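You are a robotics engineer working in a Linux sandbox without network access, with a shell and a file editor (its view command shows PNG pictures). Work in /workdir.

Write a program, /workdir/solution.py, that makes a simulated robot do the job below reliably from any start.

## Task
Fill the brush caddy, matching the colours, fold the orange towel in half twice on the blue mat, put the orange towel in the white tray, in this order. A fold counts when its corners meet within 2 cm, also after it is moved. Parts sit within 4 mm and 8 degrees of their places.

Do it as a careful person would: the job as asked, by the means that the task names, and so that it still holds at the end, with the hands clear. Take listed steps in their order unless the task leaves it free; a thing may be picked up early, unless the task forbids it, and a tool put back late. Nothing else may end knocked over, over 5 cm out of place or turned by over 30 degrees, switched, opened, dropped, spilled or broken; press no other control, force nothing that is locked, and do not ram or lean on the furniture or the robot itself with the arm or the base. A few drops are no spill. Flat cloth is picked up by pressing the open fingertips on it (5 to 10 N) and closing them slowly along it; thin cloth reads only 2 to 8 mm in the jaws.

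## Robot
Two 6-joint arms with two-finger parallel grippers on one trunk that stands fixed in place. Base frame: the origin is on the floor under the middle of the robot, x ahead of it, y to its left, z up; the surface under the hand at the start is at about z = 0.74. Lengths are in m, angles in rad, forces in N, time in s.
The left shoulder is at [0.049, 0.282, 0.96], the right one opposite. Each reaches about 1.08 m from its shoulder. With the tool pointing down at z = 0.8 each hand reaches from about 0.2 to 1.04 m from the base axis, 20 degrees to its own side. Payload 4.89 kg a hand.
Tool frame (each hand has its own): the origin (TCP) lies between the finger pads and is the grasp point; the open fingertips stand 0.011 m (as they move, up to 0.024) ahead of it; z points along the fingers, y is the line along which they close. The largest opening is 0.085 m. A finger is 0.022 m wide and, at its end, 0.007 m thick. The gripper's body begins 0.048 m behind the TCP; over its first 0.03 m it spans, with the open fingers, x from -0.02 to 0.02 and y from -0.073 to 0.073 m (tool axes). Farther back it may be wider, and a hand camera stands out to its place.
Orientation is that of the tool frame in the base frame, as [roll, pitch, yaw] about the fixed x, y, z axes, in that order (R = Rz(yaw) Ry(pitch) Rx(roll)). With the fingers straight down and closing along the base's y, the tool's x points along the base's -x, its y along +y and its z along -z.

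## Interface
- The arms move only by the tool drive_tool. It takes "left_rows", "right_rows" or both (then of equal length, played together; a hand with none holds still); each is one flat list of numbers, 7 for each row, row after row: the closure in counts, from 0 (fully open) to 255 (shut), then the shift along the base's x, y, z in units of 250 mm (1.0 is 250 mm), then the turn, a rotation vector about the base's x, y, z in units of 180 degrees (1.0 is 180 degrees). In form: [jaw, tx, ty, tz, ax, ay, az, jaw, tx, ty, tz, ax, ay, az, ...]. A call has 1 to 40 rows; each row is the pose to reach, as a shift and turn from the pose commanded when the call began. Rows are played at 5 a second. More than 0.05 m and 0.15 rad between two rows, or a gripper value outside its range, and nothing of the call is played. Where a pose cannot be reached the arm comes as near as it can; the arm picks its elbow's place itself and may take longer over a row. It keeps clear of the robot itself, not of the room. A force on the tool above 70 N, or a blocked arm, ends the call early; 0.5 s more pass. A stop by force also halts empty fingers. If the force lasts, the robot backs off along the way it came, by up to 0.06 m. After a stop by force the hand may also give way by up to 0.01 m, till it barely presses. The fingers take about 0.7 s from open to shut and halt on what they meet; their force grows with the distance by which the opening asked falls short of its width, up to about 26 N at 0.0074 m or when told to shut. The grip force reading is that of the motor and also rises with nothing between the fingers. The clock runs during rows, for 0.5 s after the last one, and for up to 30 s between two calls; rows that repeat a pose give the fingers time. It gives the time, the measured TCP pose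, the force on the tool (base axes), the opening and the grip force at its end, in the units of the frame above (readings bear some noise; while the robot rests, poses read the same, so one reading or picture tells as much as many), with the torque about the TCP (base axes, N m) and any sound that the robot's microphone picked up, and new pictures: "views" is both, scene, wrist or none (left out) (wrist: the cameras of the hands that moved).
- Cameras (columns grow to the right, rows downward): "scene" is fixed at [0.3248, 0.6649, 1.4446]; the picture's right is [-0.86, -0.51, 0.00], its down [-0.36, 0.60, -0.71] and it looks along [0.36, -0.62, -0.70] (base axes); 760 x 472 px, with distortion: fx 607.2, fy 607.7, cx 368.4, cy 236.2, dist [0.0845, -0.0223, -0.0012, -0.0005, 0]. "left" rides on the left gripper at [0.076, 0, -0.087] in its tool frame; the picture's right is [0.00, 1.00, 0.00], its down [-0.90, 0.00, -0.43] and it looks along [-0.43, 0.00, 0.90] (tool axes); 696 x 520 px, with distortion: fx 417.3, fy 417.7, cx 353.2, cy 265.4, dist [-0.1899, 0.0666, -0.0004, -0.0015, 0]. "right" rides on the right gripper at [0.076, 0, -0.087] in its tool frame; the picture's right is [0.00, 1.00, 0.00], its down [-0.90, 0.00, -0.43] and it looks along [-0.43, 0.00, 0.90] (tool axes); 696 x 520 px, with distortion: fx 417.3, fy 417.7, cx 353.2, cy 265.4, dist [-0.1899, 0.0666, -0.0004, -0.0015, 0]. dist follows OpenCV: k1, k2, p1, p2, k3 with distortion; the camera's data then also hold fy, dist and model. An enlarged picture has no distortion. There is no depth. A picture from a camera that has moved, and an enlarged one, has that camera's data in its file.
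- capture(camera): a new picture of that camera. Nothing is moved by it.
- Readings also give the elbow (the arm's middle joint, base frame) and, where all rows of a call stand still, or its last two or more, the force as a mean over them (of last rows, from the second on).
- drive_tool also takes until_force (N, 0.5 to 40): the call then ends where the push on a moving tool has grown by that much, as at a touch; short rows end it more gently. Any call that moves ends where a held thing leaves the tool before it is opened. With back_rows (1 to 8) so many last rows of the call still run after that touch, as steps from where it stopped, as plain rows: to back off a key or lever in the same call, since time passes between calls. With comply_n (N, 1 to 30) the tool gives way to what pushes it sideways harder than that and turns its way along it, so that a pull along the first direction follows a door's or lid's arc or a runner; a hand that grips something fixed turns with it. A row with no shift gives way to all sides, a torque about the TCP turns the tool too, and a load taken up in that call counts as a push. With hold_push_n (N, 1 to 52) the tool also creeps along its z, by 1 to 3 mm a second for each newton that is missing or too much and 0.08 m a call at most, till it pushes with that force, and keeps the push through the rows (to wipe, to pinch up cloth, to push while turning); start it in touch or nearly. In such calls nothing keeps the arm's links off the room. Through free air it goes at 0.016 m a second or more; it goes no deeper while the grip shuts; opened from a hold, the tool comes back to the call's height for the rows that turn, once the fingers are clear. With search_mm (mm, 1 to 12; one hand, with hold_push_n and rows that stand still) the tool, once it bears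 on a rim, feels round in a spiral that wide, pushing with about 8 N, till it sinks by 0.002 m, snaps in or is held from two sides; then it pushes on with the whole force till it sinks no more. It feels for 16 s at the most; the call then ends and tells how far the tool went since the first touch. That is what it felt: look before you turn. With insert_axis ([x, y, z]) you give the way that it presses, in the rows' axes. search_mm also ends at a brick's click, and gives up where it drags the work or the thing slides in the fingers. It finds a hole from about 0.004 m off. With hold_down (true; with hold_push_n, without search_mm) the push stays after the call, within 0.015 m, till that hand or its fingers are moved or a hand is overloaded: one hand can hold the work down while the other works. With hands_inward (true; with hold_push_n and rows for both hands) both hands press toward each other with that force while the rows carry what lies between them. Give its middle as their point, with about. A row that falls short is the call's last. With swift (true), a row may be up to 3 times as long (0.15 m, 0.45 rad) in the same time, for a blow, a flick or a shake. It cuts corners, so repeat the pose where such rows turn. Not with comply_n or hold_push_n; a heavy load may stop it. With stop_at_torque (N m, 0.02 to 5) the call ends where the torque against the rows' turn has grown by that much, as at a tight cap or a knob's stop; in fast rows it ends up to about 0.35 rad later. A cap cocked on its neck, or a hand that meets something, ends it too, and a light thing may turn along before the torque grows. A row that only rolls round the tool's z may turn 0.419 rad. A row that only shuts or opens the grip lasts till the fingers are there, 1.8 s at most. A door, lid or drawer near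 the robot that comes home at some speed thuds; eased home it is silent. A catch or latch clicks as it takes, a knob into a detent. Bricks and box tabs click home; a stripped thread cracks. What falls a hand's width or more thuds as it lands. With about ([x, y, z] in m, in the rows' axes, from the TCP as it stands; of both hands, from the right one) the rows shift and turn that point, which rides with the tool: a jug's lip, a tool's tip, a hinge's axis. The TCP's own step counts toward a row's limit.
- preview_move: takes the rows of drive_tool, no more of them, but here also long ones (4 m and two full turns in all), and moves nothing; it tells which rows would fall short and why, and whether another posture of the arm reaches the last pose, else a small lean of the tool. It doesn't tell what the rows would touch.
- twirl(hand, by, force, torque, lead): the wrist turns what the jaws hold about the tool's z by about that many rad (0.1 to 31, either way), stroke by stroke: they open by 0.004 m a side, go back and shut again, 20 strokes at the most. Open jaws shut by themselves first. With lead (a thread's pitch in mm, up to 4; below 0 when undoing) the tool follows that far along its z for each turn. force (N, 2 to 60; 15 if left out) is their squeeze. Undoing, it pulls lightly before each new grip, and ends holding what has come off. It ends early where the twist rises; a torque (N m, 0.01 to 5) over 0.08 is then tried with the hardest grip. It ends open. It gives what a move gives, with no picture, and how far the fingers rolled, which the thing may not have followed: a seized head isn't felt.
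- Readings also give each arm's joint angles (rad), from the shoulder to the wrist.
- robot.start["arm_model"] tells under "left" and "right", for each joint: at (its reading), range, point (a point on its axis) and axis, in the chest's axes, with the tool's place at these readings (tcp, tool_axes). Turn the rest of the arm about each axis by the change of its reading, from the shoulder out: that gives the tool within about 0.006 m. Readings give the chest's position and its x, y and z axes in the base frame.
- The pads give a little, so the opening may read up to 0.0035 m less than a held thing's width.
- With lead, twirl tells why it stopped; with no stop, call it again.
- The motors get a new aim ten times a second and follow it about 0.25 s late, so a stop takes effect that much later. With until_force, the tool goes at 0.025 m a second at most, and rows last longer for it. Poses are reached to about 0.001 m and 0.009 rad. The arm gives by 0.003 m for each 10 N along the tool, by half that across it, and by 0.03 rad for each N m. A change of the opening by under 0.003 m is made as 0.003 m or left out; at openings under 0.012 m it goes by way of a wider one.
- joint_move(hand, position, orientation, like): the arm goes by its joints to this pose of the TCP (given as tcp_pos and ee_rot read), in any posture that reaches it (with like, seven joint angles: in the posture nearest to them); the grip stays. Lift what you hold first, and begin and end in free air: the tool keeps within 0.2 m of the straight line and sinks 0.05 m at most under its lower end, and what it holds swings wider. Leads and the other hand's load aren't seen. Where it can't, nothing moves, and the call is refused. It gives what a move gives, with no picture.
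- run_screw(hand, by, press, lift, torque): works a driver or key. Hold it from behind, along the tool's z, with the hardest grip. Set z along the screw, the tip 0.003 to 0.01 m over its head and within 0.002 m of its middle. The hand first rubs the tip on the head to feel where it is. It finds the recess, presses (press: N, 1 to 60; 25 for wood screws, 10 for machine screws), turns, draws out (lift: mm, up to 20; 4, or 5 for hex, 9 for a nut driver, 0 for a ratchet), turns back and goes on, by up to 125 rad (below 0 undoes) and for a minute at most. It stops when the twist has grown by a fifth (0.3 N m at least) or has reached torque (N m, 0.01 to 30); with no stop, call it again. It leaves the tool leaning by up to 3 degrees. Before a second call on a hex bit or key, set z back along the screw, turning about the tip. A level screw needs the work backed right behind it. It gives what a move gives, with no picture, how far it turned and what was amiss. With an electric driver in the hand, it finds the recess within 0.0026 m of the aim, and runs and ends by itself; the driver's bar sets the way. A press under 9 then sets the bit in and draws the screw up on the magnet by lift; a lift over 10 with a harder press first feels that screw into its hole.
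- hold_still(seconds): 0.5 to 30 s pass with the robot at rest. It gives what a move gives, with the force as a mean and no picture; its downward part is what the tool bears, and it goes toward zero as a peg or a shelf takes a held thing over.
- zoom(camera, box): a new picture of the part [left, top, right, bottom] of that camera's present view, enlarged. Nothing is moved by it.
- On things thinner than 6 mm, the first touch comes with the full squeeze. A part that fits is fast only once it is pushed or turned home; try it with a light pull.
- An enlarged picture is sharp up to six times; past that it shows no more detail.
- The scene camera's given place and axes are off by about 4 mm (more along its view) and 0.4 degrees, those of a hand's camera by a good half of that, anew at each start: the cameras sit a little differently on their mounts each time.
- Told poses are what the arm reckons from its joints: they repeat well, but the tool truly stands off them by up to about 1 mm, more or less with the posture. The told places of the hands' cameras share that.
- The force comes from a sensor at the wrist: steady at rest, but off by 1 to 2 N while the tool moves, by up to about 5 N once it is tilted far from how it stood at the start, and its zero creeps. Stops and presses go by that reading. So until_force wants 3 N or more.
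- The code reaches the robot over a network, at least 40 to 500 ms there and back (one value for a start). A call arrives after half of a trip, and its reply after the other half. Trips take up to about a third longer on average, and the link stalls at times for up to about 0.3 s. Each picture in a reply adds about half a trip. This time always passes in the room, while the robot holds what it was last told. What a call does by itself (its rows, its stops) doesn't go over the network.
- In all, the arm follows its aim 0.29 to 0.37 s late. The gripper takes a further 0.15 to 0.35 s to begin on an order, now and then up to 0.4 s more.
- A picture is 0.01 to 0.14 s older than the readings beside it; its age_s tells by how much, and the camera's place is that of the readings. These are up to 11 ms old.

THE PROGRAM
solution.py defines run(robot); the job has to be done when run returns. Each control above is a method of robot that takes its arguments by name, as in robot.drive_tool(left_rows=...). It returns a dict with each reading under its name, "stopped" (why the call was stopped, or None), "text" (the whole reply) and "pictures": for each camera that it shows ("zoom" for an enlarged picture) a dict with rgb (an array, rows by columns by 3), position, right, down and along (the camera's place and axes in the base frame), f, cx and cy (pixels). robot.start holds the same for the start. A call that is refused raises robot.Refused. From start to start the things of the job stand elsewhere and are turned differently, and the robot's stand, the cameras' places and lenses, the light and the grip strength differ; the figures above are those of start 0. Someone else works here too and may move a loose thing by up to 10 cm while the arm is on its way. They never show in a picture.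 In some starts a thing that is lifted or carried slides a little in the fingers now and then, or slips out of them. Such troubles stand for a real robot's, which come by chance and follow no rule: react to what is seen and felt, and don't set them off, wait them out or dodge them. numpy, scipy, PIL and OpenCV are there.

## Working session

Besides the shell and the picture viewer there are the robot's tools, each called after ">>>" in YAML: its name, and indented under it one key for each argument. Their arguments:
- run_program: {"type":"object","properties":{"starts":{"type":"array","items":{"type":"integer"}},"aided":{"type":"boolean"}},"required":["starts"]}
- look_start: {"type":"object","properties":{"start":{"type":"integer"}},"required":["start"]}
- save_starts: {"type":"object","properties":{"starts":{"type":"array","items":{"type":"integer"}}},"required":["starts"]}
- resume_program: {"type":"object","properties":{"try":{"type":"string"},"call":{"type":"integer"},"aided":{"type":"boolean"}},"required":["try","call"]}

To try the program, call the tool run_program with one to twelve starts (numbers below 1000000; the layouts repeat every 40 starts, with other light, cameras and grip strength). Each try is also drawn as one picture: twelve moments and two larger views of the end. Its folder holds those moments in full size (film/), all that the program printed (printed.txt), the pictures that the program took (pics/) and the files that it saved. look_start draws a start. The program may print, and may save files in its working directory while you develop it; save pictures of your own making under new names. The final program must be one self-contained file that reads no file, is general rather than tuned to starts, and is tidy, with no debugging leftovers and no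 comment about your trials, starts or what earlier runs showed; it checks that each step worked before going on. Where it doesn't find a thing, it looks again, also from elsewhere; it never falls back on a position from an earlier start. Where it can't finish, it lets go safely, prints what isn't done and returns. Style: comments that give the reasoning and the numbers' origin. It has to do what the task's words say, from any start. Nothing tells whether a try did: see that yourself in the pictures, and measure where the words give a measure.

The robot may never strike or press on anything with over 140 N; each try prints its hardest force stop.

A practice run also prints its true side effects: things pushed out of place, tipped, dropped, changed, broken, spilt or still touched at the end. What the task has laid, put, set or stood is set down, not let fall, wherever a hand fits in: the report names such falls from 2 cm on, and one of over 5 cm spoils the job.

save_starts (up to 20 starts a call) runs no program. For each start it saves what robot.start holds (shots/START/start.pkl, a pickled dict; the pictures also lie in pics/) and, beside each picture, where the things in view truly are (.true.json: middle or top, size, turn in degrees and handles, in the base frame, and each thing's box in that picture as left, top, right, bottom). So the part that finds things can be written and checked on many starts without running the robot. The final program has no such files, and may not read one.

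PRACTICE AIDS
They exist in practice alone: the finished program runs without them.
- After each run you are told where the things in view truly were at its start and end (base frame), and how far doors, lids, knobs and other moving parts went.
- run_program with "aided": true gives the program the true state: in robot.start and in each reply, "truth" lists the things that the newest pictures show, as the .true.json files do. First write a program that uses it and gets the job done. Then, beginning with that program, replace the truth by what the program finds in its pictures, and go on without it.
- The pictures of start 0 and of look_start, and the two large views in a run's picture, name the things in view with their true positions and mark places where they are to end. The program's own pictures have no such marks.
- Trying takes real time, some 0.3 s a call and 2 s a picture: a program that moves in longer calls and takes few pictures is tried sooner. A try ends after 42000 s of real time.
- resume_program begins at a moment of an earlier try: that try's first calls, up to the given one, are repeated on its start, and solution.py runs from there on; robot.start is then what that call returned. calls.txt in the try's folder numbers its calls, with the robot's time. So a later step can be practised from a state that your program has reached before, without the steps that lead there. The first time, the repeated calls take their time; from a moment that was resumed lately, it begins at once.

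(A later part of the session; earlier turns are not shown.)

View /workdir/view/slips099.png

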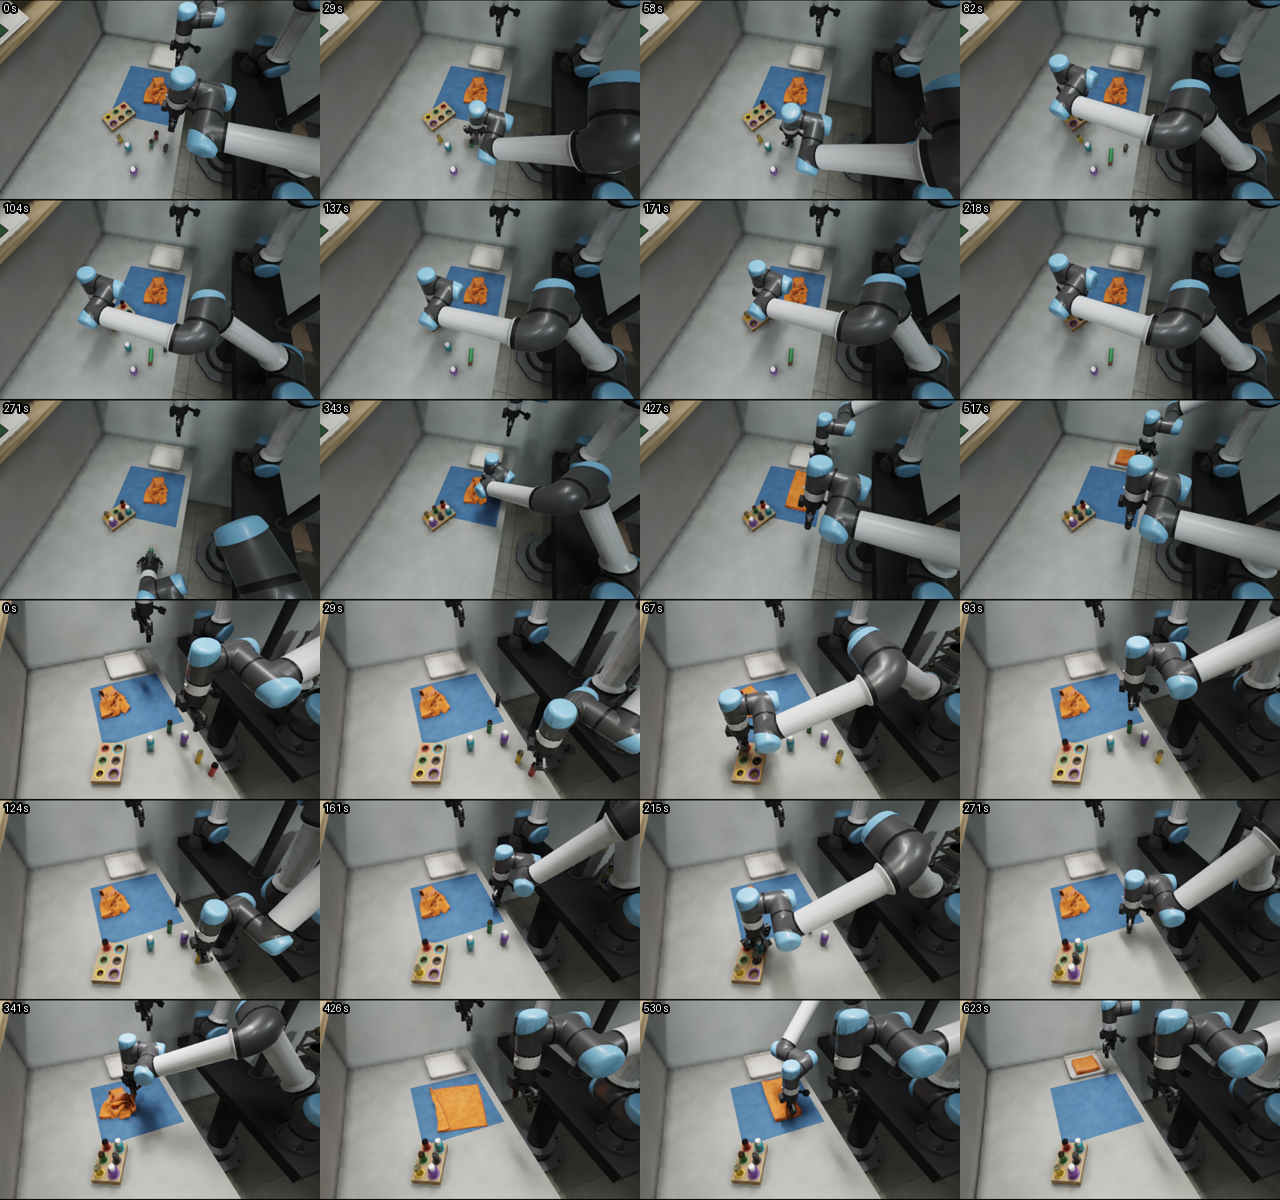

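View /workdir/view/ends099.png

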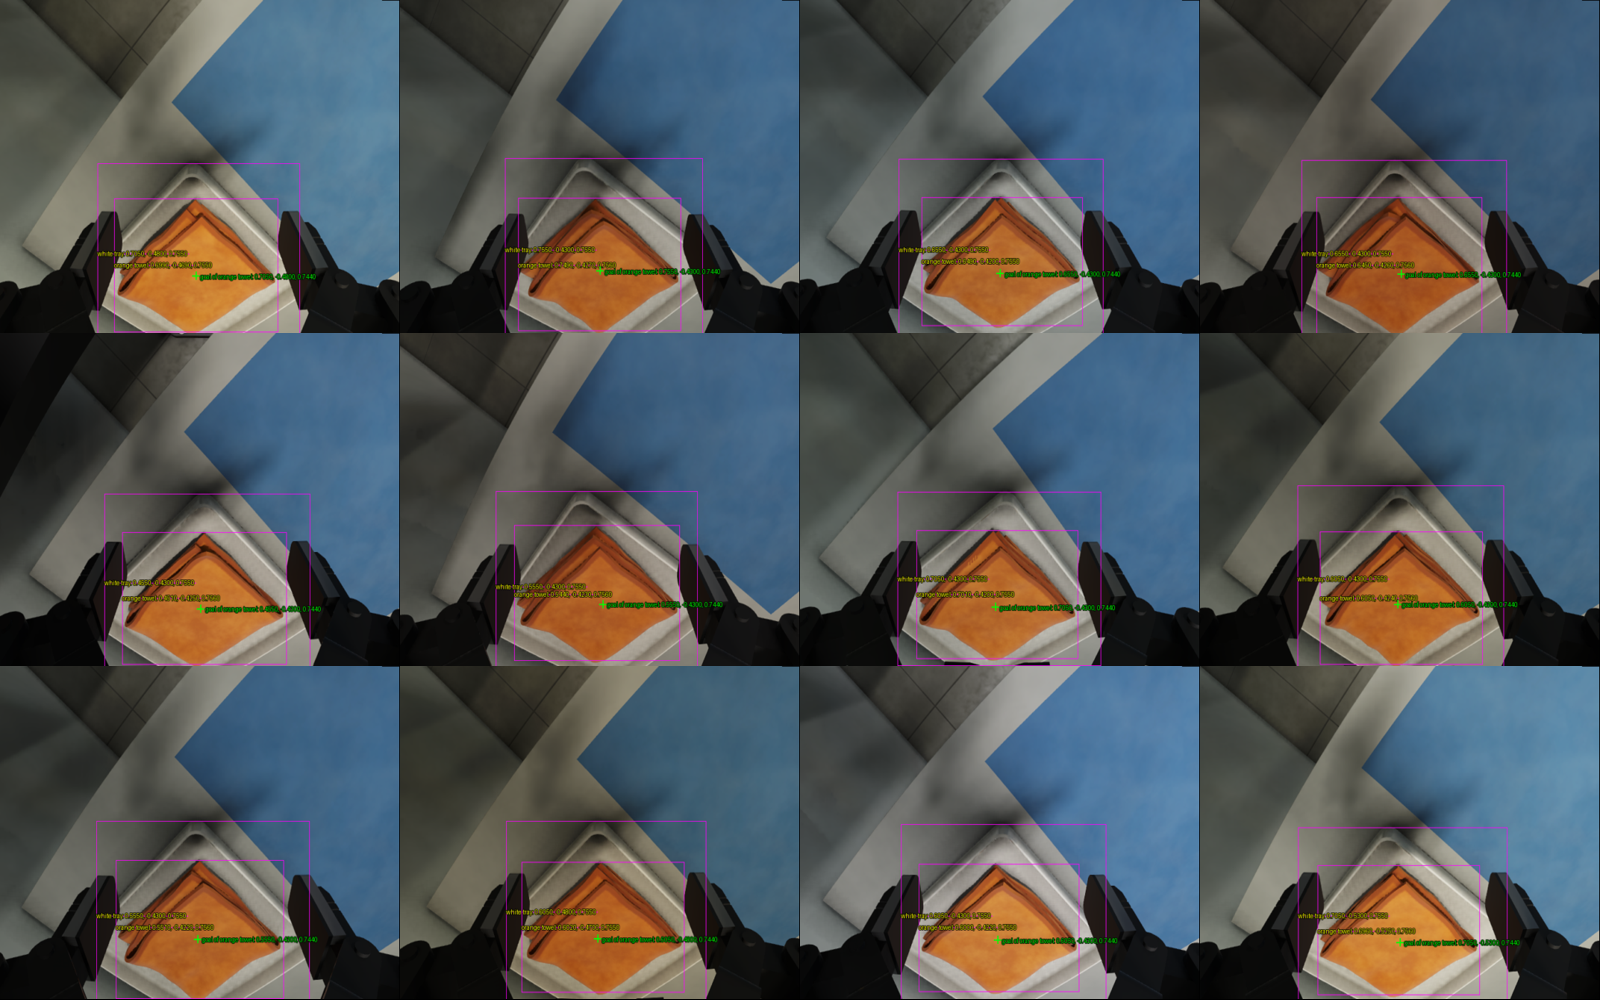

